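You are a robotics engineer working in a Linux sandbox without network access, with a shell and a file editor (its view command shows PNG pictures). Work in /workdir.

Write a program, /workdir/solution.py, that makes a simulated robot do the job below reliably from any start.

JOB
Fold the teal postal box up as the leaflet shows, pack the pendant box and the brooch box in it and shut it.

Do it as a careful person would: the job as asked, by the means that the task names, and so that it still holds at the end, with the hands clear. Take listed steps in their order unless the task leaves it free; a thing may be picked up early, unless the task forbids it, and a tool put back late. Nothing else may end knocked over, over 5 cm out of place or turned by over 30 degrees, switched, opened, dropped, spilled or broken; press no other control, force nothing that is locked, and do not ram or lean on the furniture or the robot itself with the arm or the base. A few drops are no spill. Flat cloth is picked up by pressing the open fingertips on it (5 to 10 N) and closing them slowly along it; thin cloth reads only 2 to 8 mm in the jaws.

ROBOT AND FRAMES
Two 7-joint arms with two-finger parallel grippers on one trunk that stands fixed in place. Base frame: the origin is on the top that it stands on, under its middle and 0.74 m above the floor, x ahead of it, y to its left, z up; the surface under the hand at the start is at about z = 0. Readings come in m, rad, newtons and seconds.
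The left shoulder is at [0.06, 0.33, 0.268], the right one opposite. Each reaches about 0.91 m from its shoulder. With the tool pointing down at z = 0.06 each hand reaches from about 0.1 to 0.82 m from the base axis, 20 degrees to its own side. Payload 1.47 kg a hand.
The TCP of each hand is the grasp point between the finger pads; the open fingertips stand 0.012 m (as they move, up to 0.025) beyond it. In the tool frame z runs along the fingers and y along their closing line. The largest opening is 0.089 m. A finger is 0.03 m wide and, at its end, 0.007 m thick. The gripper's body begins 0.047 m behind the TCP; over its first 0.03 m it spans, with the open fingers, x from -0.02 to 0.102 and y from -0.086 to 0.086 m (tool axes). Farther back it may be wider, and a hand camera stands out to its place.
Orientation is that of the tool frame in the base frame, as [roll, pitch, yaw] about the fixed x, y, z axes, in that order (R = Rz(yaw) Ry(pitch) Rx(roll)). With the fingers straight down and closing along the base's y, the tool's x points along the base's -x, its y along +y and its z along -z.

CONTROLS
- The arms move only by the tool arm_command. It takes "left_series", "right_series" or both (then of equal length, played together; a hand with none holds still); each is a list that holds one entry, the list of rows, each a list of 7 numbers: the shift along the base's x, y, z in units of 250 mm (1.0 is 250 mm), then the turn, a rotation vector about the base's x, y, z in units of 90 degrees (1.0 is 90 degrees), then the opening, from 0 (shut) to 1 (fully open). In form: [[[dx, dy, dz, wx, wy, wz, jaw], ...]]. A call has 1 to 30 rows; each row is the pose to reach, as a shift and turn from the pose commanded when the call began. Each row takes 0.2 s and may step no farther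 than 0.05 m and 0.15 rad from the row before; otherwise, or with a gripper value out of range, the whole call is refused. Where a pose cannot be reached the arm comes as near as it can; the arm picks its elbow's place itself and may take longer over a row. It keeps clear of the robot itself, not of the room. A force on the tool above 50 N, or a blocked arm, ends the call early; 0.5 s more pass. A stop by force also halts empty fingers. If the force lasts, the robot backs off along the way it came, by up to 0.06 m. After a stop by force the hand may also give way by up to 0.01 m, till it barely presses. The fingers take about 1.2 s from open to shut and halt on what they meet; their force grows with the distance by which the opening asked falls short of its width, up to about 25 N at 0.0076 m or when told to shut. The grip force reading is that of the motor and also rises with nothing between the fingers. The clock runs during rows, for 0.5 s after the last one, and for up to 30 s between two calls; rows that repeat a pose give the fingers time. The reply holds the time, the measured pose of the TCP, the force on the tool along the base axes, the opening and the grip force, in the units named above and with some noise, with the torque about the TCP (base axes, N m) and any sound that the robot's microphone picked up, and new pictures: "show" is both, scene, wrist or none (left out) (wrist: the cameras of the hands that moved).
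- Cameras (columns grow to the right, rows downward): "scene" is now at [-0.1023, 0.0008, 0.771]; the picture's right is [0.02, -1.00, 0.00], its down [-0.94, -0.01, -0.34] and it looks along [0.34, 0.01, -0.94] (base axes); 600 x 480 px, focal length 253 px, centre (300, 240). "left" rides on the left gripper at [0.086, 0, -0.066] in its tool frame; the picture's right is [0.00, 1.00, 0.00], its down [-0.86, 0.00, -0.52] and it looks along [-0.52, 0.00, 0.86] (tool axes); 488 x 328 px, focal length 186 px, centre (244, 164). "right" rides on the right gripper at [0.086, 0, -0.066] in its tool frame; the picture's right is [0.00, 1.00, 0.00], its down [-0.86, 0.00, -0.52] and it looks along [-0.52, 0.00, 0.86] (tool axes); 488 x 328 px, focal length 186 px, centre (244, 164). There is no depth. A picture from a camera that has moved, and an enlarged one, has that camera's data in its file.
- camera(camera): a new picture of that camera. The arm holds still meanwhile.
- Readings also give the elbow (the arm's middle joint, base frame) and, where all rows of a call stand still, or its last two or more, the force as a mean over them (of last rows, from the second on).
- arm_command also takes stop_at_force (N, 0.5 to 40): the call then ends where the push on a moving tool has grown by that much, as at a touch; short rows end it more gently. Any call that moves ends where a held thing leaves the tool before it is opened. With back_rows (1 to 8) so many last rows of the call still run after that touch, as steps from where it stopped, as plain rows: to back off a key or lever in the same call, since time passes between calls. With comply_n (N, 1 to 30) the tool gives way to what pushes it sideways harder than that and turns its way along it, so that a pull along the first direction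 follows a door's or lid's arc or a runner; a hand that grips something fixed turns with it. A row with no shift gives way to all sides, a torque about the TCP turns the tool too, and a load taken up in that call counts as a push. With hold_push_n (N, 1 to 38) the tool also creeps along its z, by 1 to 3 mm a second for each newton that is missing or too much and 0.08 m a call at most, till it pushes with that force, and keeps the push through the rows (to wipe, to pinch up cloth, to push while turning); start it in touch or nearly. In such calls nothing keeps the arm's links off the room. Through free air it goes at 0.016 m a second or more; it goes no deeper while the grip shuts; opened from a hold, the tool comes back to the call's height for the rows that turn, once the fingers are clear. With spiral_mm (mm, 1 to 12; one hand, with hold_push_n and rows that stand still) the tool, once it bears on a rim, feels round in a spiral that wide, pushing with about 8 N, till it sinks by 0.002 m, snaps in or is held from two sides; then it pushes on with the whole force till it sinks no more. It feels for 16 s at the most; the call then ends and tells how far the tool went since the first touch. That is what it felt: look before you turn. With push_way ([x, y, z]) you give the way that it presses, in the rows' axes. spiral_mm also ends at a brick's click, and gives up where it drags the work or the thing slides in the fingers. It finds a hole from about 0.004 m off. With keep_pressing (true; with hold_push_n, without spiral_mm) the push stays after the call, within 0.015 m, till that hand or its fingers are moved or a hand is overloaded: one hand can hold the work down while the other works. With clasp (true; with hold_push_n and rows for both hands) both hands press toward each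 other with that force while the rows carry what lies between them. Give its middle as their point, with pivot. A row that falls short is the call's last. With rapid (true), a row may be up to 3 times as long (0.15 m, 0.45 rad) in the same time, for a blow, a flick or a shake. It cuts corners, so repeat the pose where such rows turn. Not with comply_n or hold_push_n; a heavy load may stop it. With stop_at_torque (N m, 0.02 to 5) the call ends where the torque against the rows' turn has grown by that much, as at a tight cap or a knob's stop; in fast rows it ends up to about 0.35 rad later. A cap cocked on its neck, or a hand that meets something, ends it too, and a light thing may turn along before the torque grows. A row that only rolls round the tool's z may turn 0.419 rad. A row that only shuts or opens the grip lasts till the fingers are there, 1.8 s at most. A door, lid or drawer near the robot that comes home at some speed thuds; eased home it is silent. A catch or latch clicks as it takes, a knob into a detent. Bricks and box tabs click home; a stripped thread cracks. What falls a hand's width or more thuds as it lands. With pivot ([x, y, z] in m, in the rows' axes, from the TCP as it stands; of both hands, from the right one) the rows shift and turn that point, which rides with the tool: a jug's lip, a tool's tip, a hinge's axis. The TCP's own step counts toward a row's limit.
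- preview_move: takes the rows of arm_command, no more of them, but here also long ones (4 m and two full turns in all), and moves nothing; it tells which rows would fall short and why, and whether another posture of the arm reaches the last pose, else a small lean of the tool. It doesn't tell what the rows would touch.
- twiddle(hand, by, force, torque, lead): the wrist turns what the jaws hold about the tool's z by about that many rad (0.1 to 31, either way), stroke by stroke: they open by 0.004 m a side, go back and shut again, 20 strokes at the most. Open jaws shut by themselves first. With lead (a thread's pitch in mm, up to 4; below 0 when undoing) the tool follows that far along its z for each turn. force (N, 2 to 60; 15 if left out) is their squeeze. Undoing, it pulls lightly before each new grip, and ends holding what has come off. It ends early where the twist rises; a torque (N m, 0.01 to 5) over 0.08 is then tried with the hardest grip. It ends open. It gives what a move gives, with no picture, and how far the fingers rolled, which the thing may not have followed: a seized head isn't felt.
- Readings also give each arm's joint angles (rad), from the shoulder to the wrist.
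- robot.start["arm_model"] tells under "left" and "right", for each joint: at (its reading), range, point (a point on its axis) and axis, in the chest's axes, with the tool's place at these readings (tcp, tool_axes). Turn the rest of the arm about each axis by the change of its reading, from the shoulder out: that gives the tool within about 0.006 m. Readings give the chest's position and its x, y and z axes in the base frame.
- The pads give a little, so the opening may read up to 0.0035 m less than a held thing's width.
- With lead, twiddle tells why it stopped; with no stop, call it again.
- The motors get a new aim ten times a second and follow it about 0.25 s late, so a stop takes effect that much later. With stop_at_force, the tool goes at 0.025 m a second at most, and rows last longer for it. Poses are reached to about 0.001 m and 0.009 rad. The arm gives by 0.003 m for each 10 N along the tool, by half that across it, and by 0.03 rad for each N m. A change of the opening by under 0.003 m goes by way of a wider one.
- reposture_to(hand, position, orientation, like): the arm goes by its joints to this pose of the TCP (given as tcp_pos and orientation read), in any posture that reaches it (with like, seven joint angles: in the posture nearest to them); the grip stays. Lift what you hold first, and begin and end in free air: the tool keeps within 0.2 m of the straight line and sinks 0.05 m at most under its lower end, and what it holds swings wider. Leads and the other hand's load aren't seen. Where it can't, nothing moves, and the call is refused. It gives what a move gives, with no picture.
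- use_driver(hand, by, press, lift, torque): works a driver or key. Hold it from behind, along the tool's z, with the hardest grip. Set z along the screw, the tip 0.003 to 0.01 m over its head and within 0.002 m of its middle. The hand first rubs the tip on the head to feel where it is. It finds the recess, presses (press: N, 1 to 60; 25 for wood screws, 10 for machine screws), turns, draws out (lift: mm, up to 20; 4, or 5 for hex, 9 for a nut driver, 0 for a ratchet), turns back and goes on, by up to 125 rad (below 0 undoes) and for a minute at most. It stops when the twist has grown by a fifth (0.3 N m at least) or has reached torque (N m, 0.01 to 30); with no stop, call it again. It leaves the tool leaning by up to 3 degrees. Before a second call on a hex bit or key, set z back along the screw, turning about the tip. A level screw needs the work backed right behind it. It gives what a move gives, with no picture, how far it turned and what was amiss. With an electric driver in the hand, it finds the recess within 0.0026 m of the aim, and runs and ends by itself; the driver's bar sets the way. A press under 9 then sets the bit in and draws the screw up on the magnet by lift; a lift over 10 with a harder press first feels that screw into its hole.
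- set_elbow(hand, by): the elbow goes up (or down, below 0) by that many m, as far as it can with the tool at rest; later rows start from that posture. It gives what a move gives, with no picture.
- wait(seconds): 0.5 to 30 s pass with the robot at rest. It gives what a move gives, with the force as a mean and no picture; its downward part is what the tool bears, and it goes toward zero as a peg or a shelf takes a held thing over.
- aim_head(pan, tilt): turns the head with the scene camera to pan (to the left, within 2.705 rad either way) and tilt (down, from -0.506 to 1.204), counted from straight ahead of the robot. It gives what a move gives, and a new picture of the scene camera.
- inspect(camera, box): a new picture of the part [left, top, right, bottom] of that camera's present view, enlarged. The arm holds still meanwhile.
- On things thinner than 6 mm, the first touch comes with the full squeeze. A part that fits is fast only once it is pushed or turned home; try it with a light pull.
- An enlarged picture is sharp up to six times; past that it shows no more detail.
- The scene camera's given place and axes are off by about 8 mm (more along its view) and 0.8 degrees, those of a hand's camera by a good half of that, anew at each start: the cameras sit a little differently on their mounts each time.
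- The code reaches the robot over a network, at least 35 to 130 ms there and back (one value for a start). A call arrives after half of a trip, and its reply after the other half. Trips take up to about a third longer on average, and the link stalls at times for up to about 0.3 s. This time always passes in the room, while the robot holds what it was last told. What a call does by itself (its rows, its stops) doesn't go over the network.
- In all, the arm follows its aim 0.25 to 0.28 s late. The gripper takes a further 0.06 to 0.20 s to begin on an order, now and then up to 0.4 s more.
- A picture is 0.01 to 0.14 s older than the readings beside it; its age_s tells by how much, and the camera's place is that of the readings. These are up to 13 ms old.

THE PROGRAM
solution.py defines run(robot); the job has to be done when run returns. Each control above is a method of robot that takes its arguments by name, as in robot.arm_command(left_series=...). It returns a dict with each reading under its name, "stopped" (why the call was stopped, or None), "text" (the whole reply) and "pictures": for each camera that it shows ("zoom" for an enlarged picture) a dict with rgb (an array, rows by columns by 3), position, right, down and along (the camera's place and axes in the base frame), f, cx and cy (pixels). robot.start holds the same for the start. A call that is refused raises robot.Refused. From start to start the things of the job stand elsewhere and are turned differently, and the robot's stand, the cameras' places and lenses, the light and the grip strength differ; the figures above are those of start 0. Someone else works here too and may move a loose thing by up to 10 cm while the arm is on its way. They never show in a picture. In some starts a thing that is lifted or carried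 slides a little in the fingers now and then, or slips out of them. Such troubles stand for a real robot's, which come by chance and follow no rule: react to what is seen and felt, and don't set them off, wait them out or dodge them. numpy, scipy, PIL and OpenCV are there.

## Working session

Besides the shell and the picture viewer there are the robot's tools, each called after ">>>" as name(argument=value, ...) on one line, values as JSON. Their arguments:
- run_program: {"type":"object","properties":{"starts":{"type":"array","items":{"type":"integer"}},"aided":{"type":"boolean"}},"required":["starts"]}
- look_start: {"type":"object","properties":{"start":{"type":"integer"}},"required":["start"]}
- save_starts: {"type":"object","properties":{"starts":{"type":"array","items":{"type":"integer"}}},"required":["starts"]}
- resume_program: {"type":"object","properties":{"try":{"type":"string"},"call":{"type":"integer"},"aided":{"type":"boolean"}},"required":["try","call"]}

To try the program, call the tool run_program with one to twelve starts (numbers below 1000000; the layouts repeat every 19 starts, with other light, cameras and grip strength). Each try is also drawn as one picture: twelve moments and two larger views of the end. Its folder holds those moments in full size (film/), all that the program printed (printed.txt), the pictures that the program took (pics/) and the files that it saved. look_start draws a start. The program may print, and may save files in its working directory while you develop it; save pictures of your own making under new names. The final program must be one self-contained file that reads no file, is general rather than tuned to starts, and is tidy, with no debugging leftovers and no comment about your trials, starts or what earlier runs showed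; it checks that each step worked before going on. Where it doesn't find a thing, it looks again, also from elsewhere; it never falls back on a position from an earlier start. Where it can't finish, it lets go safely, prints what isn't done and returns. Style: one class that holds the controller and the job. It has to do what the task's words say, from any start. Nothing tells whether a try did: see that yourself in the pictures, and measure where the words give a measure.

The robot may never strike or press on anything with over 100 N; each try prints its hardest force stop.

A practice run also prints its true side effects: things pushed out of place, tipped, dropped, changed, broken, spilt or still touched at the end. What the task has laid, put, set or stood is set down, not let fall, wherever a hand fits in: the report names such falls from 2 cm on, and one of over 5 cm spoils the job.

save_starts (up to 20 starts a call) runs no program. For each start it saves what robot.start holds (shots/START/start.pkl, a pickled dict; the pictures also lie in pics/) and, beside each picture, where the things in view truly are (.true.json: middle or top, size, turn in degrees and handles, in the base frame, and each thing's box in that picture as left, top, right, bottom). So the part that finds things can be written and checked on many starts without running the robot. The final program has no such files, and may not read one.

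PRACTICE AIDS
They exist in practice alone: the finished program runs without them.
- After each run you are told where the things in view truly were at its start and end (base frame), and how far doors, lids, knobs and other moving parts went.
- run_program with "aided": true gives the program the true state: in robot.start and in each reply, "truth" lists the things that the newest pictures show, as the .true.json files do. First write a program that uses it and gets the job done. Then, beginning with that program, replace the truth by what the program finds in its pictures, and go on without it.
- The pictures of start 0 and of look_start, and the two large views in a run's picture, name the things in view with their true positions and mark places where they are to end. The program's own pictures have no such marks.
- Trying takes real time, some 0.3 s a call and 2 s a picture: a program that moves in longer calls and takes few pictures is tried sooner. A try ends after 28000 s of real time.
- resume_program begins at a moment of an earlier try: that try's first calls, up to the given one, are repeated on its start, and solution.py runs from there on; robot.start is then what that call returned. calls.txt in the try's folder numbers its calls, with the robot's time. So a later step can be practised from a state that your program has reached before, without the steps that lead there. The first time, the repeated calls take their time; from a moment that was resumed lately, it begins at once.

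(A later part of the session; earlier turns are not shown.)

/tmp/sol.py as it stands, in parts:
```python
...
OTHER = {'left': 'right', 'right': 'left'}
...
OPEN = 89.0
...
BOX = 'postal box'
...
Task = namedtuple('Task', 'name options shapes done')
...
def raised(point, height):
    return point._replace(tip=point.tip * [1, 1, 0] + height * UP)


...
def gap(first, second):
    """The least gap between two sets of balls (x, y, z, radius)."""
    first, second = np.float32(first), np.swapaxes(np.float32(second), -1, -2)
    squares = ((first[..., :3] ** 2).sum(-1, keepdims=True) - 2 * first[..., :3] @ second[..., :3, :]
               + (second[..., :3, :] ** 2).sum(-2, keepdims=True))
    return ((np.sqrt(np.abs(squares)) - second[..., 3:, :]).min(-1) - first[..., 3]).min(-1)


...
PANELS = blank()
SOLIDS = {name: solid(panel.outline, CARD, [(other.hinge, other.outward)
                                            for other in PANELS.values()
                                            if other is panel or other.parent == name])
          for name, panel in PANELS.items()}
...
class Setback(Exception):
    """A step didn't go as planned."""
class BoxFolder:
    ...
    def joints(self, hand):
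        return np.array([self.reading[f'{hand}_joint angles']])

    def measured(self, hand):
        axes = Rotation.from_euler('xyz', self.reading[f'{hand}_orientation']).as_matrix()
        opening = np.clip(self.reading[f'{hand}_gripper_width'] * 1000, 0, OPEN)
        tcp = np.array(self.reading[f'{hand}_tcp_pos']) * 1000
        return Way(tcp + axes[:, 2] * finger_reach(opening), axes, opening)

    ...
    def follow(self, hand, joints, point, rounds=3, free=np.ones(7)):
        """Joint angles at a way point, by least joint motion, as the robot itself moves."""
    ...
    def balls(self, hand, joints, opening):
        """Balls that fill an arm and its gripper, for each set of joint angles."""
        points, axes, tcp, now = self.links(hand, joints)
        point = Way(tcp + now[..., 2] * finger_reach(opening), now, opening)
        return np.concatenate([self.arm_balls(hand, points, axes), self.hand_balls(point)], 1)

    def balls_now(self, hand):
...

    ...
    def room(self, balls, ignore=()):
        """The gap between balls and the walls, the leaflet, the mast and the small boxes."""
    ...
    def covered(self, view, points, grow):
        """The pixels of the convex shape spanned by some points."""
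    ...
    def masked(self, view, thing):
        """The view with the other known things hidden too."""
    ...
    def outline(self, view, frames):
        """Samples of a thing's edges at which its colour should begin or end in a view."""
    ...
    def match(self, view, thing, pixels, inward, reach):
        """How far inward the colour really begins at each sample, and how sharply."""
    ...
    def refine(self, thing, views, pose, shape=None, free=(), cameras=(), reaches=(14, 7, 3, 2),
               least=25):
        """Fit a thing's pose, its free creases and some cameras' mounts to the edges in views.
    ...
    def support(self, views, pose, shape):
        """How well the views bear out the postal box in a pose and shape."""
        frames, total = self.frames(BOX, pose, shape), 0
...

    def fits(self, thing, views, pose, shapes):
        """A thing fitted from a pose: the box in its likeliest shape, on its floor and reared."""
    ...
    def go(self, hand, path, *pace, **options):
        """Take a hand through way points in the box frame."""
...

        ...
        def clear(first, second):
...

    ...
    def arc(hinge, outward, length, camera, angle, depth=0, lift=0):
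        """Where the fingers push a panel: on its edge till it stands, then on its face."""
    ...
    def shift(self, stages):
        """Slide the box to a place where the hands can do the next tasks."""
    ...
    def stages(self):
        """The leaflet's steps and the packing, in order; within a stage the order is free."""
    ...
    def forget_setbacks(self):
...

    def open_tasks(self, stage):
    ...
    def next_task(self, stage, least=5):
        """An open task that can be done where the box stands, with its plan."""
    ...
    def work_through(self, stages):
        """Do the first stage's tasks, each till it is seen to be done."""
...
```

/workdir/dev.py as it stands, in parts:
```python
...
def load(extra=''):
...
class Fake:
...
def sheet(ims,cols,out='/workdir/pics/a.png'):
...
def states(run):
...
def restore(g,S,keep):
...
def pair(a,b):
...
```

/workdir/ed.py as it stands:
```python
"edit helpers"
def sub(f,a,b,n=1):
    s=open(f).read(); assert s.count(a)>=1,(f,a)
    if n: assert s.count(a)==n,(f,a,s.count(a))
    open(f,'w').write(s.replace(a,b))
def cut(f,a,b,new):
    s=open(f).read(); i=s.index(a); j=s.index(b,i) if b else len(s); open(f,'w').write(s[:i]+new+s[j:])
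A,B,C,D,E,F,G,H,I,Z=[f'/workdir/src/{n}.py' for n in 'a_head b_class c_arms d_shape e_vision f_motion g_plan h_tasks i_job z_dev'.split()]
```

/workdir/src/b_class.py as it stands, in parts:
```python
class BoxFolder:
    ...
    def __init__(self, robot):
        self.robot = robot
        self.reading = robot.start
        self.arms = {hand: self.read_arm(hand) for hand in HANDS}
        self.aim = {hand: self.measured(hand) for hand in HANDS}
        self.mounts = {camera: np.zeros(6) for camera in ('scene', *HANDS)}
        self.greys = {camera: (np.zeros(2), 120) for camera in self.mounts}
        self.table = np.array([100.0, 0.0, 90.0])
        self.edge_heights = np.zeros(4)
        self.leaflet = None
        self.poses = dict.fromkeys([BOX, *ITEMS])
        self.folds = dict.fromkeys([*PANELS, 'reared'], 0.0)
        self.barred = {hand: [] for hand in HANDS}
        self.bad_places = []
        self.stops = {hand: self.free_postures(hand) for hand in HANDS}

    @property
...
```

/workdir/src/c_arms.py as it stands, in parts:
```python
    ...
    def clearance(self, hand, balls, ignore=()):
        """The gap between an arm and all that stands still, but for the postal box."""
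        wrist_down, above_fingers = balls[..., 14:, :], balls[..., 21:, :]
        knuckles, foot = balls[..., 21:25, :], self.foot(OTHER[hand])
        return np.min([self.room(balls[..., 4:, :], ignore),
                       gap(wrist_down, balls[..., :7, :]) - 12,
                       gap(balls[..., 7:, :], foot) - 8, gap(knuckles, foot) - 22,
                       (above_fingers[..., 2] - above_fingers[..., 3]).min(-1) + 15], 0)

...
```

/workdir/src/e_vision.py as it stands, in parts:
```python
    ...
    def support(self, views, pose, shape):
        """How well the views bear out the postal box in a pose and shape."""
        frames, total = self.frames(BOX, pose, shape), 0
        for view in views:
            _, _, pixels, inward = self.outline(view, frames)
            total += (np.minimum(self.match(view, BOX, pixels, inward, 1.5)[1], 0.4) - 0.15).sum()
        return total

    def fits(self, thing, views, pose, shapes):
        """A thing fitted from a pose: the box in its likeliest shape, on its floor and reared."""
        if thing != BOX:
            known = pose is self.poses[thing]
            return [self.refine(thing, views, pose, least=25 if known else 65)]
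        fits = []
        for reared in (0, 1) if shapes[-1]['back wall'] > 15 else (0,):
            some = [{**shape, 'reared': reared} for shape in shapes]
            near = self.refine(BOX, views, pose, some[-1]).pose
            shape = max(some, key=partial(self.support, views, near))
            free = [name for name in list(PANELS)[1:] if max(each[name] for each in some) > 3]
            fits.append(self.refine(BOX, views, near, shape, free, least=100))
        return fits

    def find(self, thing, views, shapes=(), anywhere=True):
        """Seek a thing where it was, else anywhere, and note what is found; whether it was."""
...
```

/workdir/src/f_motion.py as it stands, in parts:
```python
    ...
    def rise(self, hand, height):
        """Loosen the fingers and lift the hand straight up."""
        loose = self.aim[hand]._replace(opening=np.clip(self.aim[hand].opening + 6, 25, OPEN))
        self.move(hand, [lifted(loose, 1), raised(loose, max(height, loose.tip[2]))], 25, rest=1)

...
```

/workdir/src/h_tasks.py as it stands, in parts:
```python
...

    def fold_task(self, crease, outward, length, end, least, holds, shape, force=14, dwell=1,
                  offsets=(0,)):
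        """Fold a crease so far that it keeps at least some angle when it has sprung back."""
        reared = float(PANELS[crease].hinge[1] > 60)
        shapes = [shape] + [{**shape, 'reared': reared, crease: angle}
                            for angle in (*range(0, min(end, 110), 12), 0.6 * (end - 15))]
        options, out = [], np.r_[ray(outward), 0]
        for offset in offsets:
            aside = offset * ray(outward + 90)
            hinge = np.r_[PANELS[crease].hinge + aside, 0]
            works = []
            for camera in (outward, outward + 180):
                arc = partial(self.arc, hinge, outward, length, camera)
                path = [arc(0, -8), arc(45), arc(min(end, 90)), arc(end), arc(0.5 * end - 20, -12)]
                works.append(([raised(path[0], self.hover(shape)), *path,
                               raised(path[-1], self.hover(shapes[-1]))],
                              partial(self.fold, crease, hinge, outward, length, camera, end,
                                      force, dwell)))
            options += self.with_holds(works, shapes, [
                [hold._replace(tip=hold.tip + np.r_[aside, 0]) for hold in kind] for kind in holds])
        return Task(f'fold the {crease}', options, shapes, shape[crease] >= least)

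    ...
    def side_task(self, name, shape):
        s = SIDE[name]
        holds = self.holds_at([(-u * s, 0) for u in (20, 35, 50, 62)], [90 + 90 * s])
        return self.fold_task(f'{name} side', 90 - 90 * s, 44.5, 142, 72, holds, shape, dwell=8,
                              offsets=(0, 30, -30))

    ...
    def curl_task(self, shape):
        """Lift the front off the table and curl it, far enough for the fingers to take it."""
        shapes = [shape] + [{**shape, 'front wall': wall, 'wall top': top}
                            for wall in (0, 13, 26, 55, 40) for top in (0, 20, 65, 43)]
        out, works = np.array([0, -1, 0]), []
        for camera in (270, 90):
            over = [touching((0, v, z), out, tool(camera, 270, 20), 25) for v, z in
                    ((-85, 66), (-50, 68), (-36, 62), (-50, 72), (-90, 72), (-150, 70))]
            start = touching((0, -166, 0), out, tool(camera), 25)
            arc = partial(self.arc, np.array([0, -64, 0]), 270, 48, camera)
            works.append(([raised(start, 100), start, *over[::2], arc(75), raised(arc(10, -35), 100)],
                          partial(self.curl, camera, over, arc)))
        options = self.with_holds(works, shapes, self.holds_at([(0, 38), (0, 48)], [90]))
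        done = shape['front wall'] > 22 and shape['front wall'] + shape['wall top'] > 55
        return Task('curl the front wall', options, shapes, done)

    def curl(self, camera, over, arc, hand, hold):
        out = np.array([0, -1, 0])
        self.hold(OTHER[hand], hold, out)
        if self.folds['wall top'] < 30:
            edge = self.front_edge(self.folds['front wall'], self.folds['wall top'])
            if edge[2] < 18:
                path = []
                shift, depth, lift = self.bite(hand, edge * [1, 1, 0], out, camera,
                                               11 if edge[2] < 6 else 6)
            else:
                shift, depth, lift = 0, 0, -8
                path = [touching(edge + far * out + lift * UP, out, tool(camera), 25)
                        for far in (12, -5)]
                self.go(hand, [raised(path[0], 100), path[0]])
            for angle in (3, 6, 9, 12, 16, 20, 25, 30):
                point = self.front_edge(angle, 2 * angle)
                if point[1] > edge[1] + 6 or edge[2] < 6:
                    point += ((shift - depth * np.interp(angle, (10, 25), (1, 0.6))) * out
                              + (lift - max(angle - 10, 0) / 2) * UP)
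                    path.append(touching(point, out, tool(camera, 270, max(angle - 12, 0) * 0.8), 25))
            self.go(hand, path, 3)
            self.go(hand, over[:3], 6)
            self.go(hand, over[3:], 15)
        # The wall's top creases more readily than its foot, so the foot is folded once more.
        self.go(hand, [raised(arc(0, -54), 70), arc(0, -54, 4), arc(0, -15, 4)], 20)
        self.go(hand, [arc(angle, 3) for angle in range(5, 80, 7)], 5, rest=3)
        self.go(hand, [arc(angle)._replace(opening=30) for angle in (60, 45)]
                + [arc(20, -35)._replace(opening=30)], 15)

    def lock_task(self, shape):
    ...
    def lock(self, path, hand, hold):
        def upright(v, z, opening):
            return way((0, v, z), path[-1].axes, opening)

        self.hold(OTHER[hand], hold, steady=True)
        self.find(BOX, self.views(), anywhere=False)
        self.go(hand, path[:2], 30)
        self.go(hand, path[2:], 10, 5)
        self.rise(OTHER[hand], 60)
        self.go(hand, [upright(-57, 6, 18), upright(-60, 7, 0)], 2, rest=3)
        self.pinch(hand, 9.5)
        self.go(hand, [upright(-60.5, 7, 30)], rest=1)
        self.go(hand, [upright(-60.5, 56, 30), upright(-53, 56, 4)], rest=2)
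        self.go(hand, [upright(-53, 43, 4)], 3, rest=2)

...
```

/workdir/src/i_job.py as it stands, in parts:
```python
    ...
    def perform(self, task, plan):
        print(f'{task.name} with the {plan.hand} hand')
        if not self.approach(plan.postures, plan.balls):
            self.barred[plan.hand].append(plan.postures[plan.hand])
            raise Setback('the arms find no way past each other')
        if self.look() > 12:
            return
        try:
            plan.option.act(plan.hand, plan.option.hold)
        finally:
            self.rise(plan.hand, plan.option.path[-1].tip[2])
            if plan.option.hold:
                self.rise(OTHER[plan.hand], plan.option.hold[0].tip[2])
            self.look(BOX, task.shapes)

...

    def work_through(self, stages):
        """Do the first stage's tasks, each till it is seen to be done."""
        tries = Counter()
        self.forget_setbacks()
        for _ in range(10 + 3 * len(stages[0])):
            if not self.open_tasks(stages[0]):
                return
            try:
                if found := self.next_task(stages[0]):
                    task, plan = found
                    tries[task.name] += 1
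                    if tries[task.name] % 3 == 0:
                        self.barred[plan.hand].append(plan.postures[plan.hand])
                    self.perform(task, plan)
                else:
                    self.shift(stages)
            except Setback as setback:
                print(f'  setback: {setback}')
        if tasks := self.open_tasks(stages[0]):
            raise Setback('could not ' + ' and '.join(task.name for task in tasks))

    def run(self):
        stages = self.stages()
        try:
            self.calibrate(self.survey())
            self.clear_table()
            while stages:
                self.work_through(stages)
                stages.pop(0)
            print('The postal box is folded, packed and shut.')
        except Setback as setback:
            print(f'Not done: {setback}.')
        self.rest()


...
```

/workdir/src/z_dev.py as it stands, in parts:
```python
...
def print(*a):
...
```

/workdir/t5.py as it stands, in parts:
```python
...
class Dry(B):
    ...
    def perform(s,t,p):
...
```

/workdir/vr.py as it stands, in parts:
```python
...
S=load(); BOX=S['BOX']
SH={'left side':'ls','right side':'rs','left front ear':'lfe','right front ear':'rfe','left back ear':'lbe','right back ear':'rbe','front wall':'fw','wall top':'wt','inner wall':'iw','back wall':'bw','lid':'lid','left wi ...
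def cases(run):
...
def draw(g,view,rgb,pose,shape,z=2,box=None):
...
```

```bash
cd /workdir; export OMP_NUM_THREADS=1; cp -r src old/src_069; python - <<'E'
from ed import *
sub(E,'''            shape = max(some, key=partial(self.support, views, near))
            free = [name for name in list(PANELS)[1:] if max(each[name] for each in some) > 3]
            fits.append(self.refine(BOX, views, near, shape, free, least=100))
''','''            free = [name for name in list(PANELS)[1:] if max(each[name] for each in some) > 3]
            likely = sorted(some, key=partial(self.support, views, near))[-4:]
            fits.append(max((self.refine(BOX, views, near, shape, free, least=100)
                             for shape in likely), key=lambda fit: self.support(views, *fit[1:])))
''')
E
time (for r in 067_start7 067_start8 067_start9; do python vr.py $r; done > /tmp/a.txt & for r in 067_start4 067_start6 064_start1 ; do python vr.py $r; done > /tmp/b.txt; wait); cat /tmp/a.txt /tmp/b.txt | cut -c1-150 | head -60
```

```text
067_start7 303 True wt=9(49)
067_start7 554 True lfe=81(90)
067_start7 658 True fl=58(86) rw=105(96)
067_start8 648 True fl=58(85)
067_start9 348 True iw=21(3)
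067_start9 374 True fw=68(55)
067_start9 403 True wt=37(82) iw=24(97)
067_start9 513 True wt=70(82)
067_start9 553 True wt=68(82)
067_start9 572 True wt=67(82)
067_start9 591 True wt=68(82)
067_start9 610 True wt=68(82)
067_start9 629 True wt=68(82)
067_start9 648 True wt=68(82)
067_start9 667 True wt=66(82)
067_start9 690 True wt=66(82)
067_start9 707 True wt=67(82)
067_start9 724 True wt=66(82)
067_start4 526 True wt=94(82) fl=60(52)
067_start4 604 True fl=58(85)
067_start6 507 True fl=59(49)
067_start6 550 True lw=105(97)
067_start6 575 True wt=100(82) iw=112(97) lw=105(97)
067_start6 621 True fl=58(85)
064_start1 303 True wt=24(82) iw=-16(97) rfe=81(90)
064_start1 380 True wt=95(82)
064_start1 518 True lw=103(96)
064_start1 547 True lw=103(96)
064_start1 578 True fl=74(85)
real	2m12.374s
user	3m38.338s
sys	0m1.996s
```

```bash
cd /workdir; export OMP_NUM_THREADS=1; cat > t8.py <<'E'
from vr import *
run,c=sys.argv[1],int(sys.argv[2]); K=['front wall','wall top','inner wall']
for g,keep,thing,shapes,views in cases(run):
    if keep['count']!=c or thing!=BOX: continue
    V=views(); vs=[g.masked(v,BOX) for v,_ in V]; T=keep['truth']
    near=g.refine(BOX,vs,g.pose,shapes[-1]).pose
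    free=[n for n in list(S['PANELS'])[1:] if max(e[n] for e in shapes)>3]
    tr={**shapes[-1],**{k:T[k]['now'] for k in SH if k in T}}
    for s in shapes+[tr]:
        f=g.refine(BOX,vs,near,s,free,least=100)
        print([round(s[k]) for k in K],round(g.support(vs,near,s),1),'->',[round(f.shape[k]) for k in K],round(f.quality,2),round(g.support(vs,*f[1:]),1),[round(g.support([v],*f[1:]),1) for v in vs])
    sheet([draw(g,v,rgb,f.pose,f.shape,2,420) for v,(_,rgb) in zip(vs,V)]+[cv2.resize((np.dstack([v.colours[BOX],v.colours[BOX],v.hidden])*255).astype(np.uint8),(420,282)) for v in vs],3)
E
python t8.py 067_start7 303
```

```text
[0, 0, 0] 71.9 -> [-1, 0, 0] 0.57 76.3 [np.float32(36.2), np.float32(-6.8), np.float32(46.9)]
[0, 0, 0] 71.9 -> [-1, 0, 0] 0.57 76.3 [np.float32(36.2), np.float32(-6.8), np.float32(46.9)]
[0, 20, 0] 72.4 -> [0, 20, 0] 0.57 75.9 [np.float32(36.0), np.float32(-6.5), np.float32(46.4)]
[0, 65, 0] 55.8 -> [33, 12, 0] 0.66 99.1 [np.float32(36.1), np.float32(10.0), np.float32(52.9)]
[0, 43, 0] 73.5 -> [33, 50, 0] 0.72 131.1 [np.float32(36.4), np.float32(40.1), np.float32(54.6)]
[13, 0, 0] 72.5 -> [35, 10, 0] 0.7 133.4 [np.float32(36.4), np.float32(42.7), np.float32(54.2)]
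[13, 20, 0] 73.2 -> [34, 10, 0] 0.7 133.2 [np.float32(36.5), np.float32(42.8), np.float32(53.9)]
[13, 65, 0] 64.1 -> [34, 52, 0] 0.74 129.0 [np.float32(36.0), np.float32(40.5), np.float32(52.5)]
[13, 43, 0] 43.5 -> [34, 11, 0] 0.69 116.2 [np.float32(36.4), np.float32(26.6), np.float32(53.1)]
[26, 0, 0] 74.4 -> [35, 10, 0] 0.7 133.7 [np.float32(36.5), np.float32(42.8), np.float32(54.4)]
[26, 20, 0] 52.2 -> [35, 10, 0] 0.7 133.5 [np.float32(36.5), np.float32(42.9), np.float32(54.1)]
[26, 65, 0] 87.9 -> [34, 52, 0] 0.74 129.0 [np.float32(36.2), np.float32(40.5), np.float32(52.4)]
[26, 43, 0] 79.1 -> [34, 51, 0] 0.74 132.5 [np.float32(36.0), np.float32(40.9), np.float32(55.6)]
[55, 0, 0] 80.8 -> [56, 3, 0] 0.61 95.2 [np.float32(36.4), np.float32(13.1), np.float32(45.6)]
[55, 20, 0] 76.1 -> [34, 48, 0] 0.74 131.5 [np.float32(36.1), np.float32(39.8), np.float32(55.5)]
[55, 65, 0] 79.5 -> [34, 55, 0] 0.75 125.4 [np.float32(36.4), np.float32(35.0), np.float32(54.0)]
[55, 43, 0] 75.9 -> [34, 51, 0] 0.75 133.3 [np.float32(36.3), np.float32(41.6), np.float32(55.5)]
[40, 0, 0] 90.4 -> [35, 9, 0] 0.69 132.7 [np.float32(36.1), np.float32(42.4), np.float32(54.2)]
[40, 20, 0] 81.1 -> [34, 49, 0] 0.73 131.6 [np.float32(36.2), np.float32(39.7), np.float32(55.7)]
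[40, 65, 0] 85.6 -> [34, 52, 0] 0.75 128.6 [np.float32(36.2), np.float32(40.4), np.float32(52.1)]
[40, 43, 0] 89.5 -> [34, 51, 0] 0.74 130.7 [np.float32(36.2), np.float32(40.9), np.float32(53.6)]
[33, 49, 1] 130.9 -> [34, 50, 1] 0.75 129.0 [np.float32(36.2), np.float32(40.8), np.float32(52.1)]
```

View /workdir/pics/a.png

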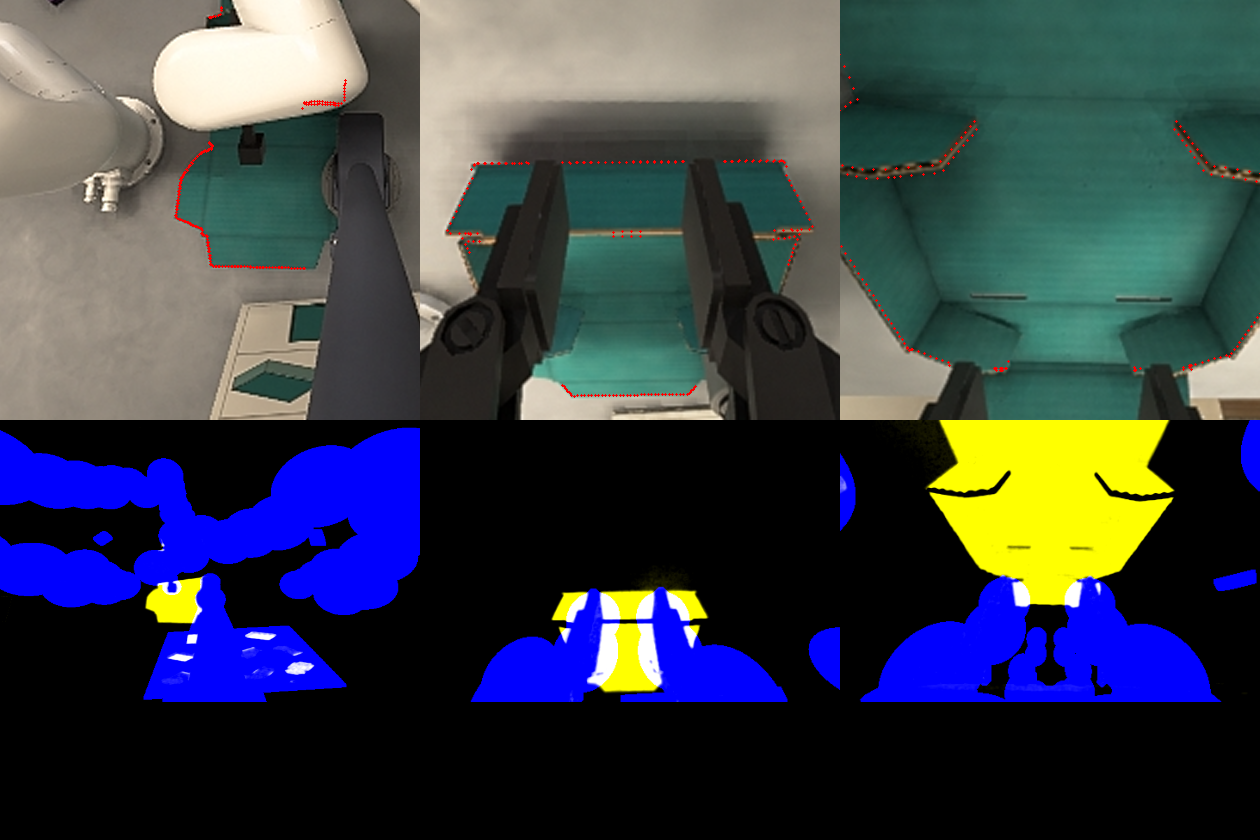

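```bash
cd /workdir; export OMP_NUM_THREADS=1; python - <<'E'
from ed import *
sub(E,'''        """How well the views bear out the postal box in a pose and shape."""
        frames, total = self.frames(BOX, pose, shape), 0
        for view in views:
            _, _, pixels, inward = self.outline(view, frames)
            total += (np.minimum(self.match(view, BOX, pixels, inward, 1.5)[1], 0.4) - 0.15).sum()
''','''        """How well the views bear out the edges and the area of the box in a pose and shape."""
        frames, total = self.frames(BOX, pose, shape), 0
        for view in views:
            _, _, pixels, inward = self.outline(view, frames)
            total += (np.minimum(self.match(view, BOX, pixels, inward, 1.5)[1], 0.4) - 0.15).sum()
            area = np.any([self.covered(view, SOLIDS[name].edges[:, :3] @ axes.T + origin, 0)
                           for name, (axes, origin) in frames.items()], 0)
            total += (view.colours[BOX][area & ~view.hidden] - 0.5).sum() / 25
''')
E
python t8.py 067_start7 303 | sed 's/np.float32//g' | cut -c1-70; python t8.py 064_start1 303 | sed 's/np.float32//g'; grep -n -B3 -A3 "\[303\]" runs/064_start1/log.txt
```

```text
[0, 0, 0] 843.7 -> [-1, 0, 0] 0.57 837.7 [(103.8), (-89.5), (823.4)]
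[0, 0, 0] 843.7 -> [-1, 0, 0] 0.57 837.7 [(103.8), (-89.5), (823.4)]
[0, 20, 0] 876.9 -> [0, 20, 0] 0.57 872.0 [(103.7), (-64.1), (832.4)]
[0, 65, 0] 946.5 -> [33, 12, 0] 0.66 1033.4 [(103.7), (75.4), (854.3)]
[0, 43, 0] 936.1 -> [33, 50, 0] 0.72 1083.4 [(104.0), (125.2), (854.1)
[13, 0, 0] 880.3 -> [35, 10, 0] 0.7 1067.0 [(104.1), (106.9), (856.0)]
[13, 20, 0] 928.8 -> [34, 10, 0] 0.7 1066.6 [(104.2), (106.7), (855.6)
[13, 65, 0] 979.0 -> [34, 52, 0] 0.74 1082.3 [(103.6), (125.9), (852.8
[13, 43, 0] 955.0 -> [34, 11, 0] 0.69 1050.9 [(104.1), (91.8), (855.0)
[26, 0, 0] 937.8 -> [35, 10, 0] 0.7 1067.7 [(104.1), (106.9), (856.7)]
[26, 20, 0] 977.0 -> [35, 10, 0] 0.7 1066.9 [(104.2), (107.0), (855.7)
[26, 65, 0] 1039.7 -> [34, 52, 0] 0.74 1082.4 [(103.8), (125.9), (852.
[26, 43, 0] 1020.9 -> [34, 51, 0] 0.74 1085.5 [(103.6), (126.0), (855.
[55, 0, 0] 1024.6 -> [56, 3, 0] 0.61 1028.8 [(103.9), (83.5), (841.3)]
[55, 20, 0] 1011.7 -> [34, 48, 0] 0.74 1084.0 [(103.8), (124.8), (855.
[55, 65, 0] 1022.6 -> [34, 55, 0] 0.75 1080.7 [(104.0), (120.5), (856.
[55, 43, 0] 1014.5 -> [34, 51, 0] 0.75 1086.0 [(104.0), (126.5), (855.
[40, 0, 0] 1035.0 -> [35, 9, 0] 0.69 1066.1 [(103.8), (106.4), (855.9)
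[40, 20, 0] 1030.9 -> [34, 49, 0] 0.73 1084.1 [(103.8), (124.9), (855.
[40, 65, 0] 1040.8 -> [34, 52, 0] 0.75 1081.6 [(103.8), (125.7), (852.
[40, 43, 0] 1044.9 -> [34, 51, 0] 0.74 1083.3 [(103.8), (126.0), (853.
[33, 49, 1] 1079.1 -> [34, 50, 1] 0.75 1081.5 [(103.8), (125.8), (851.
[24, 46, 0] 1201.1 -> [25, 46, 0] 0.6 1381.1 [(156.6), (420.7), (803.7)]
[30, 45, 0] 1219.8 -> [54, 59, 12] 0.61 1579.5 [(160.4), (600.5), (818.6)]
[30, 45, 25] 1303.8 -> [89, 53, 25] 0.73 1764.9 [(208.0), (714.0), (842.9)]
[30, 50, 50] 1339.0 -> [27, 61, 65] 0.62 1567.4 [(148.6), (559.4), (859.4)]
[50, 45, 0] 1334.2 -> [89, 24, -16] 0.76 1746.7 [(238.6), (701.4), (806.8)]
[50, 45, 25] 1357.0 -> [86, 19, 4] 0.71 1721.7 [(224.2), (690.5), (807.1)]
[50, 50, 50] 1387.6 -> [90, 69, 50] 0.68 1760.3 [(209.8), (698.8), (851.7)]
[70, 45, 0] 1411.3 -> [87, 27, -22] 0.76 1713.3 [(197.9), (707.4), (808.0)]
[70, 45, 25] 1422.1 -> [86, 11, -1] 0.77 1743.7 [(216.8), (719.9), (807.1)]
[70, 50, 50] 1429.6 -> [89, 36, 32] 0.75 1785.5 [(209.7), (712.1), (863.7)]
[90, 85, 95] 1778.8 -> [90, 86, 95] 0.81 1776.6 [(206.4), (709.4), (860.7)]
[89, 82, 97] 1778.6 -> [90, 84, 97] 0.81 1777.1 [(207.2), (709.2), (860.6)]
47-   [282] postal  q0.74 293,31,175 err -0.5 0.4 0.1
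48-   [290] postal  q0.74 294,31,175 err -0.5 0.8 0.1
49-   ! 298 heard: click, click
50:   [303] postal  q0.81 293,31,175 err -0.1 0.1 0.0 fw=90 wt=86(82) iw=95(97) ls=90 lfe=90 rs=89 rfe=90
51-   [304] brooch  q1.00 251,251,44 err 0.6 0.2 -0.9
52-   [304] pendant q0.75 251,-303,-44 err -1.0 -4.9 1.0
53-   shift from [293.  31. 175.] to [143. 106. 265.]
```

View /workdir/pics/a.png

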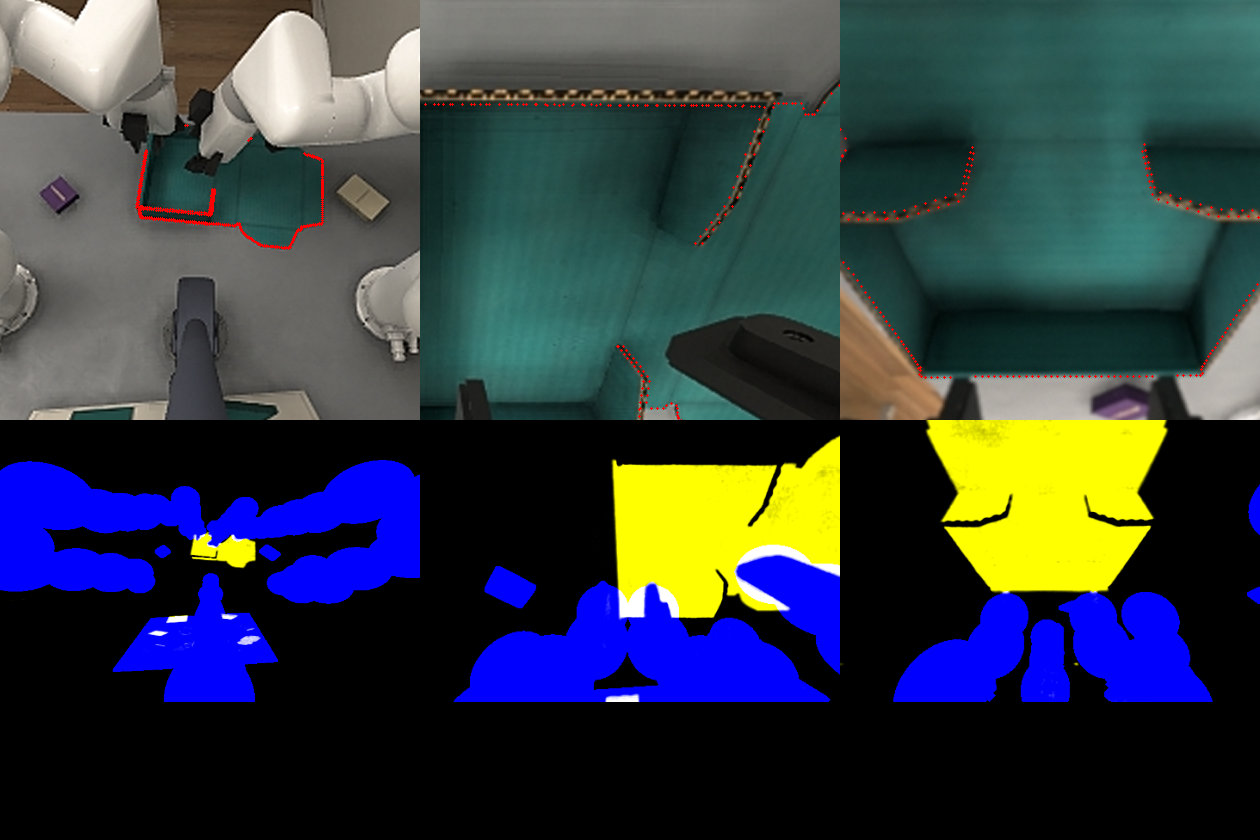

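```bash
cd /workdir; export OMP_NUM_THREADS=1; cat > t9.py <<'E'
from vr import *
def feat(g,vs,pose,shape):
    fr=g.frames(BOX,pose,shape); met=unmet=area=0
    for v in vs:
        _,_,px,inw=g.outline(v,fr); m=np.clip(g.match(v,BOX,px,inw,1.5)[1]/.4,0,1); met+=m.sum(); unmet+=(1-m).sum()
        a=np.any([g.covered(v,S['SOLIDS'][n].edges[:,:3]@ax.T+o,0) for n,(ax,o) in fr.items()],0)
        area+=(v.colours[BOX][a&~v.hidden]-.5).sum()
    return met,unmet,area
for run in sys.argv[1:]:
  out=[]
  for g,keep,thing,shapes,views in cases(run):
    if thing!=BOX or len(shapes)<2 or run=='067_start9' and keep['count']>420: continue
    V=views(); vs=[g.masked(v,BOX) for v,_ in V]; T={k:t['now'] for k,t in keep['truth'].items() if k in SH}
    re=float(bool(keep['truth'].get(BOX,{}).get('tilt')))
    some=[{**s,'reared':re} for s in shapes]
    near=g.refine(BOX,vs,g.pose,some[-1]).pose
    free=[n for n in list(S['PANELS'])[1:] if max(e[n] for e in some)>3]; rows=[]
    for s in some:
        f=g.refine(BOX,vs,near,s,free,least=100)
        rows.append((s,feat(g,vs,near,s),f.shape,f.quality,feat(g,vs,*f[1:])))
    out.append((run,keep['count'],T,rows))
  pickle.dump(out,open(f'/tmp/fit_{run}.pkl','wb'))
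E
(python t9.py 067_start7 067_start8 067_start9 064_start3 067_start2 > /tmp/a.txt 2>&1 &) ; (python t9.py 067_start4 067_start6 064_start1 064_start5 064_start6 > /tmp/b.txt 2>&1 &); sleep 1; grep -n "side" -A4 runs/067_start2/log.txt | head -50; grep -n "brooch" runs/067_start2/log.txt | head; sed -n 1,30p runs/067_start2/log.txt
```

```text
34:fold the right side with the right hand
35-   [126] postal  q0.83 112,17,-81 err -0.5 1.2 0.0
36-   STOP 141 stopped in row 5 (right hand): the held thing left the tool; the comma [-0.1, 1.8, 4.8] [-0.6, -1.7, 2.2]
37-      peek rs=125
38-   [154] postal  q0.82 109,26,-81 err -0.5 1.0 0.1 rs=76(73)
--
43:fold the left side with the left hand
44-   [179] postal  q0.76 212,-94,-131 err -1.5 0.2 0.1
45-      peek ls=137
46-   [202] postal  q0.78 211,-95,-131 err -1.0 0.3 0.3 ls=82
47-fold the left front ear with the left hand
3:   [1] brooch  q1.00 168,-291,38 err -6.6 -14.2 -0.5
14:   [71] brooch  q1.00 177,-280,39 err 2.4 -2.6 0.1
15:   [76] brooch  q0.74 174,-277,39 err -1.5 -0.2 0.2
18:   [81] brooch  q0.75 174,-277,39 err -1.2 0.1 0.1
20:   [82] brooch  q1.00 178,-280,38 err 2.6 -3.4 -0.8
21:   [87] brooch  q0.74 174,-277,39 err -1.3 0.2 -0.0
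24:   [92] brooch  q0.74 174,-277,39 err -1.1 0.3 0.1
26:   [93] brooch  q1.00 177,-280,39 err 2.2 -3.3 -0.4
28:   [97] brooch  q1.00 177,-280,38 err 2.4 -3.5 -0.9
39:   [155] brooch  q1.00 177,-279,40 err 2.1 -2.2 0.6
   [1] postal  q0.92 137,-10,-87 err 12.7 -9.0 -0.3
   [1] pendant q1.00 132,228,102 err -6.6 -11.6 -2.6
   [1] brooch  q1.00 168,-291,38 err -6.6 -14.2 -0.5
   LEAFLET 2 [547. -34. -76.] est err [  8.3 -10.9] -0.7
   [37] calibra q0.87 147,4,-87 err -0.4 0.8 -0.1
   [39] pendant q0.99 140,242,103 err 1.2 2.0 -1.7
   [45] pendant q0.80 140,242,105 err 0.6 1.7 0.1
   STOP 49 stopped in row 10 (right hand): the held thing left the tool; the comm [-0.2, 0.6, 0.3] [0.0, -0.3, 1.1]
   [53] pendant q0.79 200,289,101 err -0.0 1.2 0.5
  setback: the right hand was stopped: stopped in row 10 (right hand): the held thing left the tool; the commanded pose is now the measured one
   [54] pendant q0.85 200,289,101 err -0.4 1.4 -0.3
   [58] pendant q0.74 198,286,101 err -1.9 -1.6 0.2
   [70] pendant q0.99 451,-450,90 err -1.4 -0.9 0.3
   [71] brooch  q1.00 177,-280,39 err 2.4 -2.6 0.1
   [76] brooch  q0.74 174,-277,39 err -1.5 -0.2 0.2
   STOP 77 out of reach, approached as far as the arm can: row 1 (row 1: the arm  [-0.3, -0.8, 0.1] [-0.8, -0.1, 0.4]
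   ! 77 left hand out of reach, approached as far as the arm can: row 1 (row 1: the arm would meet the other arm; short by 0.007
   [81] brooch  q0.75 174,-277,39 err -1.2 0.1 0.1
  setback: the left hand was stopped: out of reach, approached as far as the arm can: row 1 (row 1: the arm would meet the other arm; short by 0.007 m and 0.0 rad)
   [82] brooch  q1.00 178,-280,38 err 2.6 -3.4 -0.8
   [87] brooch  q0.74 174,-277,39 err -1.3 0.2 -0.0
   STOP 88 out of reach, approached as far as the arm can: row 1 (row 1: the arm  [0.0, 0.8, -0.5] [0.0, 0.0, -0.3]
   ! 88 left hand out of reach, approached as far as the arm can: row 1 (row 1: the arm would meet the other arm; short by 0.005
   [92] brooch  q0.74 174,-277,39 err -1.1 0.3 0.1
  setback: the left hand was stopped: out of reach, approached as far as the arm can: row 1 (row 1: the arm would meet the other arm; short by 0.005 m and 0.0 rad)
   [93] brooch  q1.00 177,-280,39 err 2.2 -3.3 -0.4
  setback: the left arm was stopped: off its way
   [97] brooch  q1.00 177,-280,38 err 2.4 -3.5 -0.9
  setback: the left arm was stopped: off its way
   shift from [147.   4. -87.] to [122.   4. -77.]
```

```bash
cd /workdir; export OMP_NUM_THREADS=1; cat > /tmp/t.py <<'E'
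import sys; sys.path.insert(0,'/workdir')
from dev import *
S=load(); g=S['BoxFolder'](Fake(2))
for keep,thing,c,s in states('067_start2'):
    if 70<keep['count']<98:
        restore(g,S,keep); a,b=g.balls_now('left'),g.balls_now('right')
        print(keep['count'],g.measured('left').tip,g.measured('right').tip,pair(a,b),pair(a[4:],b[4:]),g.joints('left')[0].round(2),g.joints('right')[0].round(2))
        if keep['count'] in(76,87):
            low=g.measured('left'); j,_=g.follow('left',g.joints('left'),S['lifted'](low,-35),8); a2=g.balls('left',j,low.opening)[0]; print('   low',pair(a2,b),pair(a2[4:],b[4:]))
E
python /tmp/t.py; awk '$1>=72 && $1<=97' runs/067_start2/trace.txt; sed -n 72,97p runs/067_start2/calls.txt | tr '\n' ';'
```

```text
71 [437.2  67.  329.9] [ 449.5 -450.6   99.4] (369, 22, 13) (369, 18, 9) [ 0.6 -0.1  0.   1.8  0.   1.4  0. ] [ 0.4 -0.  -0.7  2.4 -0.   0.7 -0.3]
76 [ 176.8 -279.6  103.9] [ 449.8 -450.6   99.7] (16, 34, 3) (37, 28, 2) [ 1.4  0.6  0.   1.5 -0.   1.   2.1] [ 0.4 -0.  -0.7  2.4 -0.   0.7 -0.3]
   low (12, 33, 2) (49, 12, 1)
81 [ 177.5 -279.6  104. ] [ 449.8 -450.6   99.6] (18, 34, 3) (39, 28, 2) [ 1.4  0.6  0.   1.5 -0.   1.   2.1] [ 0.4 -0.  -0.7  2.4 -0.   0.7 -0.3]
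82 [ 177.5 -279.6  104. ] [ 449.8 -450.6   99.6] (18, 34, 3) (39, 28, 2) [ 1.4  0.6  0.   1.5 -0.   1.   2.1] [ 0.4 -0.  -0.7  2.4 -0.   0.7 -0.3]
87 [ 177.7 -280.2  104.2] [ 448.9 -450.2   99.6] (15, 34, 3) (38, 28, 2) [ 0.9  0.7  0.7  1.5 -0.5  1.1  2.3] [ 0.4 -0.  -0.7  2.4 -0.   0.7 -0.3]
   low (12, 33, 2) (49, 28, 1)
92 [ 176.8 -278.7  102.4] [ 448.9 -450.3   99.6] (17, 33, 2) (39, 28, 2) [ 0.9  0.7  0.7  1.5 -0.5  1.1  2.4] [ 0.4 -0.  -0.7  2.4 -0.   0.7 -0.3]
93 [ 176.8 -278.7  102.4] [ 448.9 -450.3   99.6] (17, 33, 2) (39, 28, 2) [ 0.9  0.7  0.7  1.5 -0.5  1.1  2.4] [ 0.4 -0.  -0.7  2.4 -0.   0.7 -0.3]
97 [ 177.2 -280.7  105.4] [ 448.7 -450.4   99.3] (17, 34, 3) (38, 28, 2) [ 1.5  0.6 -0.2  1.5  0.1  1.   2. ] [ 0.4 -0.  -0.7  2.4 -0.   0.7 -0.3]
75 l [284.5  15.9 103.9] w74 [ 0.2 -0.2  0.2] [-0.1 -0.6  0.2]
77 l [284.3  15.1 103.9] w74 [ 0.8 -0.3  0.1] [ 0.1 -0.8  0.4]
79 l [283.1  15.5 103.7] w80 [-0.5  0.7  0.1] [-0.4 -0.2 -0.2]
80 l [284.5  16.7 104. ] w89 [-0.1  0.2  0.3] [-0.6  0.2  0.7]
86 l [285.1  16.8 104.2] w74 [-0.5 -0.4  0.1] [0.  0.2 0. ]
88 l [284.1  14.8 102.6] w74 [-0.8  0.  -0.5] [ 0.   0.  -0.3]
90 l [283.9  15.9 103. ] w80 [-0.8 -0.1  0.4] [ 0.2 -0.5  0. ]
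91 l [283.6  16.  102.4] w89 [-0.5 -0.2  0.2] [-0.1  0.1 -0.6]
96 l [285.6  16.3 105.4] w89 [ 0.2 -0.4 -0.2] [ 0.2 -0.9  0. ]
72 118.9 s reposture_to;73 120.8 s reposture_to;74 121.7 s reposture_to;75 122.7 s arm_command;76 122.8 s camera;77 123.8 s arm_command;78 124.9 s wait;79 126.3 s arm_command;80 127.3 s arm_command;81 127.4 s camera;82 127.6 s camera;83 130.4 s reposture_to;84 132.2 s reposture_to;85 133.1 s reposture_to;86 134.1 s arm_command;87 134.1 s camera;88 135.8 s arm_command;89 137.0 s wait;90 139.2 s arm_command;91 140.2 s arm_command;92 140.3 s camera;93 140.4 s camera;94 144.0 s reposture_to;95 146.0 s reposture_to;96 149.4 s arm_command;97 149.5 s camera;
```

```bash
cd /workdir; export OMP_NUM_THREADS=1; python - <<'E'
from ed import *
sub(C,'''        wrist_down, above_fingers = balls[..., 14:, :], balls[..., 21:, :]
        knuckles, foot = balls[..., 21:25, :], self.foot(OTHER[hand])
        return np.min([self.room(balls[..., 4:, :], ignore),
                       gap(wrist_down, balls[..., :7, :]) - 12,
                       gap(balls[..., 7:, :], foot) - 8, gap(knuckles, foot) - 22,
''','''        wrist_down, above_fingers = balls[..., 14:, :], balls[..., 21:, :]
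        foot = self.foot(OTHER[hand])
        return np.min([self.room(balls[..., 4:, :], ignore),
                       gap(wrist_down, balls[..., :7, :]) - 12,
                       gap(balls[..., 7:, :], foot) - 8, gap(above_fingers, foot) - 22,
''')
sub(F,'''        loose = self.aim[hand]._replace(opening=np.clip(self.aim[hand].opening + 6, 25, OPEN))
''','''        opening = max(self.aim[hand].opening + 6, self.measured(hand).opening + 4)
        loose = self.aim[hand]._replace(opening=np.clip(opening, 25, OPEN))
''')
sub(B,'''        self.bad_places = []
''','''        self.bad_places = []
        self.tries = Counter()
''')
sub(H,'''    def fold_task(self,''','''    def crease_task(self, crease, options, shapes, least):
        """The task to make a crease keep an angle; the more tries it took, the less will do."""
        name = f'fold the {crease}'
        return Task(name, options, shapes,
                    shapes[0][crease] >= least - np.clip(3 * self.tries[name] - 3, 0, 9))

    def fold_task(self,''')
sub(H,"return Task(f'fold the {crease}', options, shapes, shape[crease] >= least)","return self.crease_task(crease, options, shapes, least)",2)
sub(H,"44.5, 142, 72, holds, shape, dwell=8,","44.5, 142, 80, holds, shape, dwell=30,")
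sub(H,'''        self.go(hand, [raised(arc(0, -54), 70), arc(0, -54, 4), arc(0, -15, 4)], 20)
        self.go(hand, [arc(angle, 3) for angle in range(5, 80, 7)], 5, rest=3)
        self.go(hand, [arc(angle)._replace(opening=30) for angle in (60, 45)]
                + [arc(20, -35)._replace(opening=30)], 15)
''','''        self.go(hand, [raised(arc(0, -54), 70), arc(0, -54, 4)], 20)
        self.go(hand, [arc(0, -15, 4)], 5, stop_at_force=12)
        self.go(hand, [arc(angle, 3) for angle in range(5, 70, 7)], 5, rest=3)
        self.go(hand, [point._replace(opening=30) for point in (arc(45), arc(20, -35))], 15)
''')
sub(H,"*over[::2], arc(75), raised","*over[::2], arc(68), raised")
sub(H,'''        self.go(hand, path[2:], 10, 5)
''','''        self.go(hand, path[2:-3], 10, 5)
        self.go(hand, path[-3:], 5, stop_at_force=25)
''')
cut(I,"    def work_through(","    def run(self)",'''    def work_through(self, stages):
        """Do the first stage's tasks, each till it is seen to be done.

        One that keeps failing is tried in another posture, and then with the box elsewhere.
        """
        self.forget_setbacks()
        self.tries, here = Counter(), Counter()
        for _ in range(10 + 3 * len(stages[0])):
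            if not self.open_tasks(stages[0]):
                return
            try:
                task, plan = self.next_task(stages[0]) or (None, None)
                if task is None or here[task.name] >= 4:
                    here.clear()
                    self.shift(stages)
                    continue
                here[task.name] += 1
                if here[task.name] > 1:
                    self.barred[plan.hand].append(plan.postures[plan.hand])
                self.perform(task, plan)
            except Setback as setback:
                print(f'  setback: {setback}')
        if tasks := self.open_tasks(stages[0]):
            raise Setback('could not ' + ' and '.join(task.name for task in tasks))

''')
sub(I,'''        try:
            plan.option.act(''','''        self.tries[task.name] += 1
        try:
            plan.option.act(''')
E
cat t5.py; ls /tmp/fit_*; cat /tmp/a.txt /tmp/b.txt
```

```text
"offline kinematic dry run of the planner"
from dev import *; import sys,traceback
from scipy.spatial.transform import Rotation as Rot
S=load(); W=pickle.load(open('worlds.pkl','rb')); B=S['BoxFolder']; HANDS=S['HANDS']; OTHER=S['OTHER']
class Dry(B):
    worst=(99,); task='start'
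    def setq(s,h,q):
        _,_,t,a=s.links(h,q[None]); s.reading=dict(s.reading); s.reading[h+'_joint angles']=list(q); s.reading[h+'_tcp_pos']=t[0]/1000
        s.reading[h+'_orientation']=Rot.from_matrix(a[0]).as_euler('xyz'); s.reading[h+'_gripper_width']=s.aim[h].opening/1000
    def call(s,c,**k):
        s.n+=1
        if c=='reposture_to': s.setq(k['hand'],np.array(k['like']))
        return {'stopped':None,'text':''}
    def move(s,h,path,step=40,swing=7,**k):
        q=s.joints(h); s.n+=1
        for p in S['spaced']([s.aim[h],*path],60,15)[1:]:
            q,ok=s.follow(h,q,S['Way'](p.tip[None],p.axes[None],p.opening))
            b=s.balls(h,q,p.opening); I=list(S['ITEMS']); o=s.balls_now(OTHER[h]); gp=S['gap']
            c=dict(room=s.room(b[:,4:],I)[0],own=s.clearance(h,b,I)[0]+5,other=min(gp(b[0,4:17],o[4:]),gp(b[0,17:],o[4:17])),hands=gp(b[0,17:],o[17:])+12,joint=s.joint_room(h,q)[0]*100 if ok[0] else -1)
            k=min(c,key=c.get)
            if c[k]<s.worst[0]: s.worst=(c[k],k,h,q[0],p.tip,s.task,np.argmin([s.room(x[None],I) for x in b[0,4:]])+4)
        s.aim[h]=path[-1]; s.setq(h,q[0])
    def look(s,thing=0,shapes=(),cameras=0):
        if shapes: s.folds=dict(shapes[-1])
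        return 0
    def pinch(s,*a): pass
    def carry(s,h,grip,leg,flat):
        r=super().carry(h,grip,leg,flat)
        if r and flat: print('~',end='')
        return r
    def transfer(s,*a):
        r=super().transfer(*a); print('T' if r else 'x',end=''); return r
    def find(s,*a,**k): return None
    def check_on(s,*a): pass
    def see(s,*a): return None
    def hold(s,h,path,*a,**k): s.go(h,path)
    def bite(s,h,e,o,c,f): s.go(h,[S['touching'](e,o,S['tool'](c),25)]); return 0,0,0
    def force(s,h): return np.array([0,-5,0])
    def perform(s,t,p):
        o=p.option; d=lambda w:(int(np.degrees(np.arctan2(w.axes[1,0],w.axes[0,0]))),int(np.degrees(np.arccos(-w.axes[2,2].clip(-1,1)))))
        if V: print(f'{time.time()-s.t0:4.0f}s',d(o.path[0]),o.hold and (d(o.hold[1]),o.hold[1].tip[:2]),[round(q[2],1) for q in p.postures.values()],end=' ')
        s.task=t.name; super().perform(t,p); s.task='after '+t.name
        if s.worst[0]<4: print('      !!',*s.worst); s.worst=(99,)
V='-v' in sys.argv
if not V:
    import builtins
    S['print']=lambda *a,**k: None if ' with the ' in str(a[0]) else builtins.print(' >',a[-1],end='') if 'shift' in a[0] else builtins.print(*a,**k)
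for n in [int(a) for a in sys.argv[1:] if a!='-v'] or IDS:
    Dry.n=0; g=Dry(Fake(n)); g.t0=time.time(); g.__dict__.update(W[n]); print('==',n,g.pose,end='')
    try:
        g.rest()
        g.clear_table(); print(' items',[g.poses[i].round() for i in S['ITEMS']],end='')
        st=g.stages()
        while st: g.work_through(st); st.pop(0)
        print('   DONE',g.n,f'{time.time()-g.t0:.0f}s')
    except S['Setback'] as e: print('   FAILED',e,f'{time.time()-g.t0:.0f}s')
    sys.stdout.flush()
/tmp/fit_067_start4.pkl
```

```bash
cd /workdir; export OMP_NUM_THREADS=1; sleep 500; ls /tmp/fit_*; cat /tmp/a.txt /tmp/b.txt
```

```text
/tmp/fit_064_start1.pkl
/tmp/fit_064_start3.pkl
/tmp/fit_064_start5.pkl
/tmp/fit_064_start6.pkl
/tmp/fit_067_start2.pkl
/tmp/fit_067_start4.pkl
/tmp/fit_067_start6.pkl
/tmp/fit_067_start7.pkl
/tmp/fit_067_start8.pkl
/tmp/fit_067_start9.pkl
```

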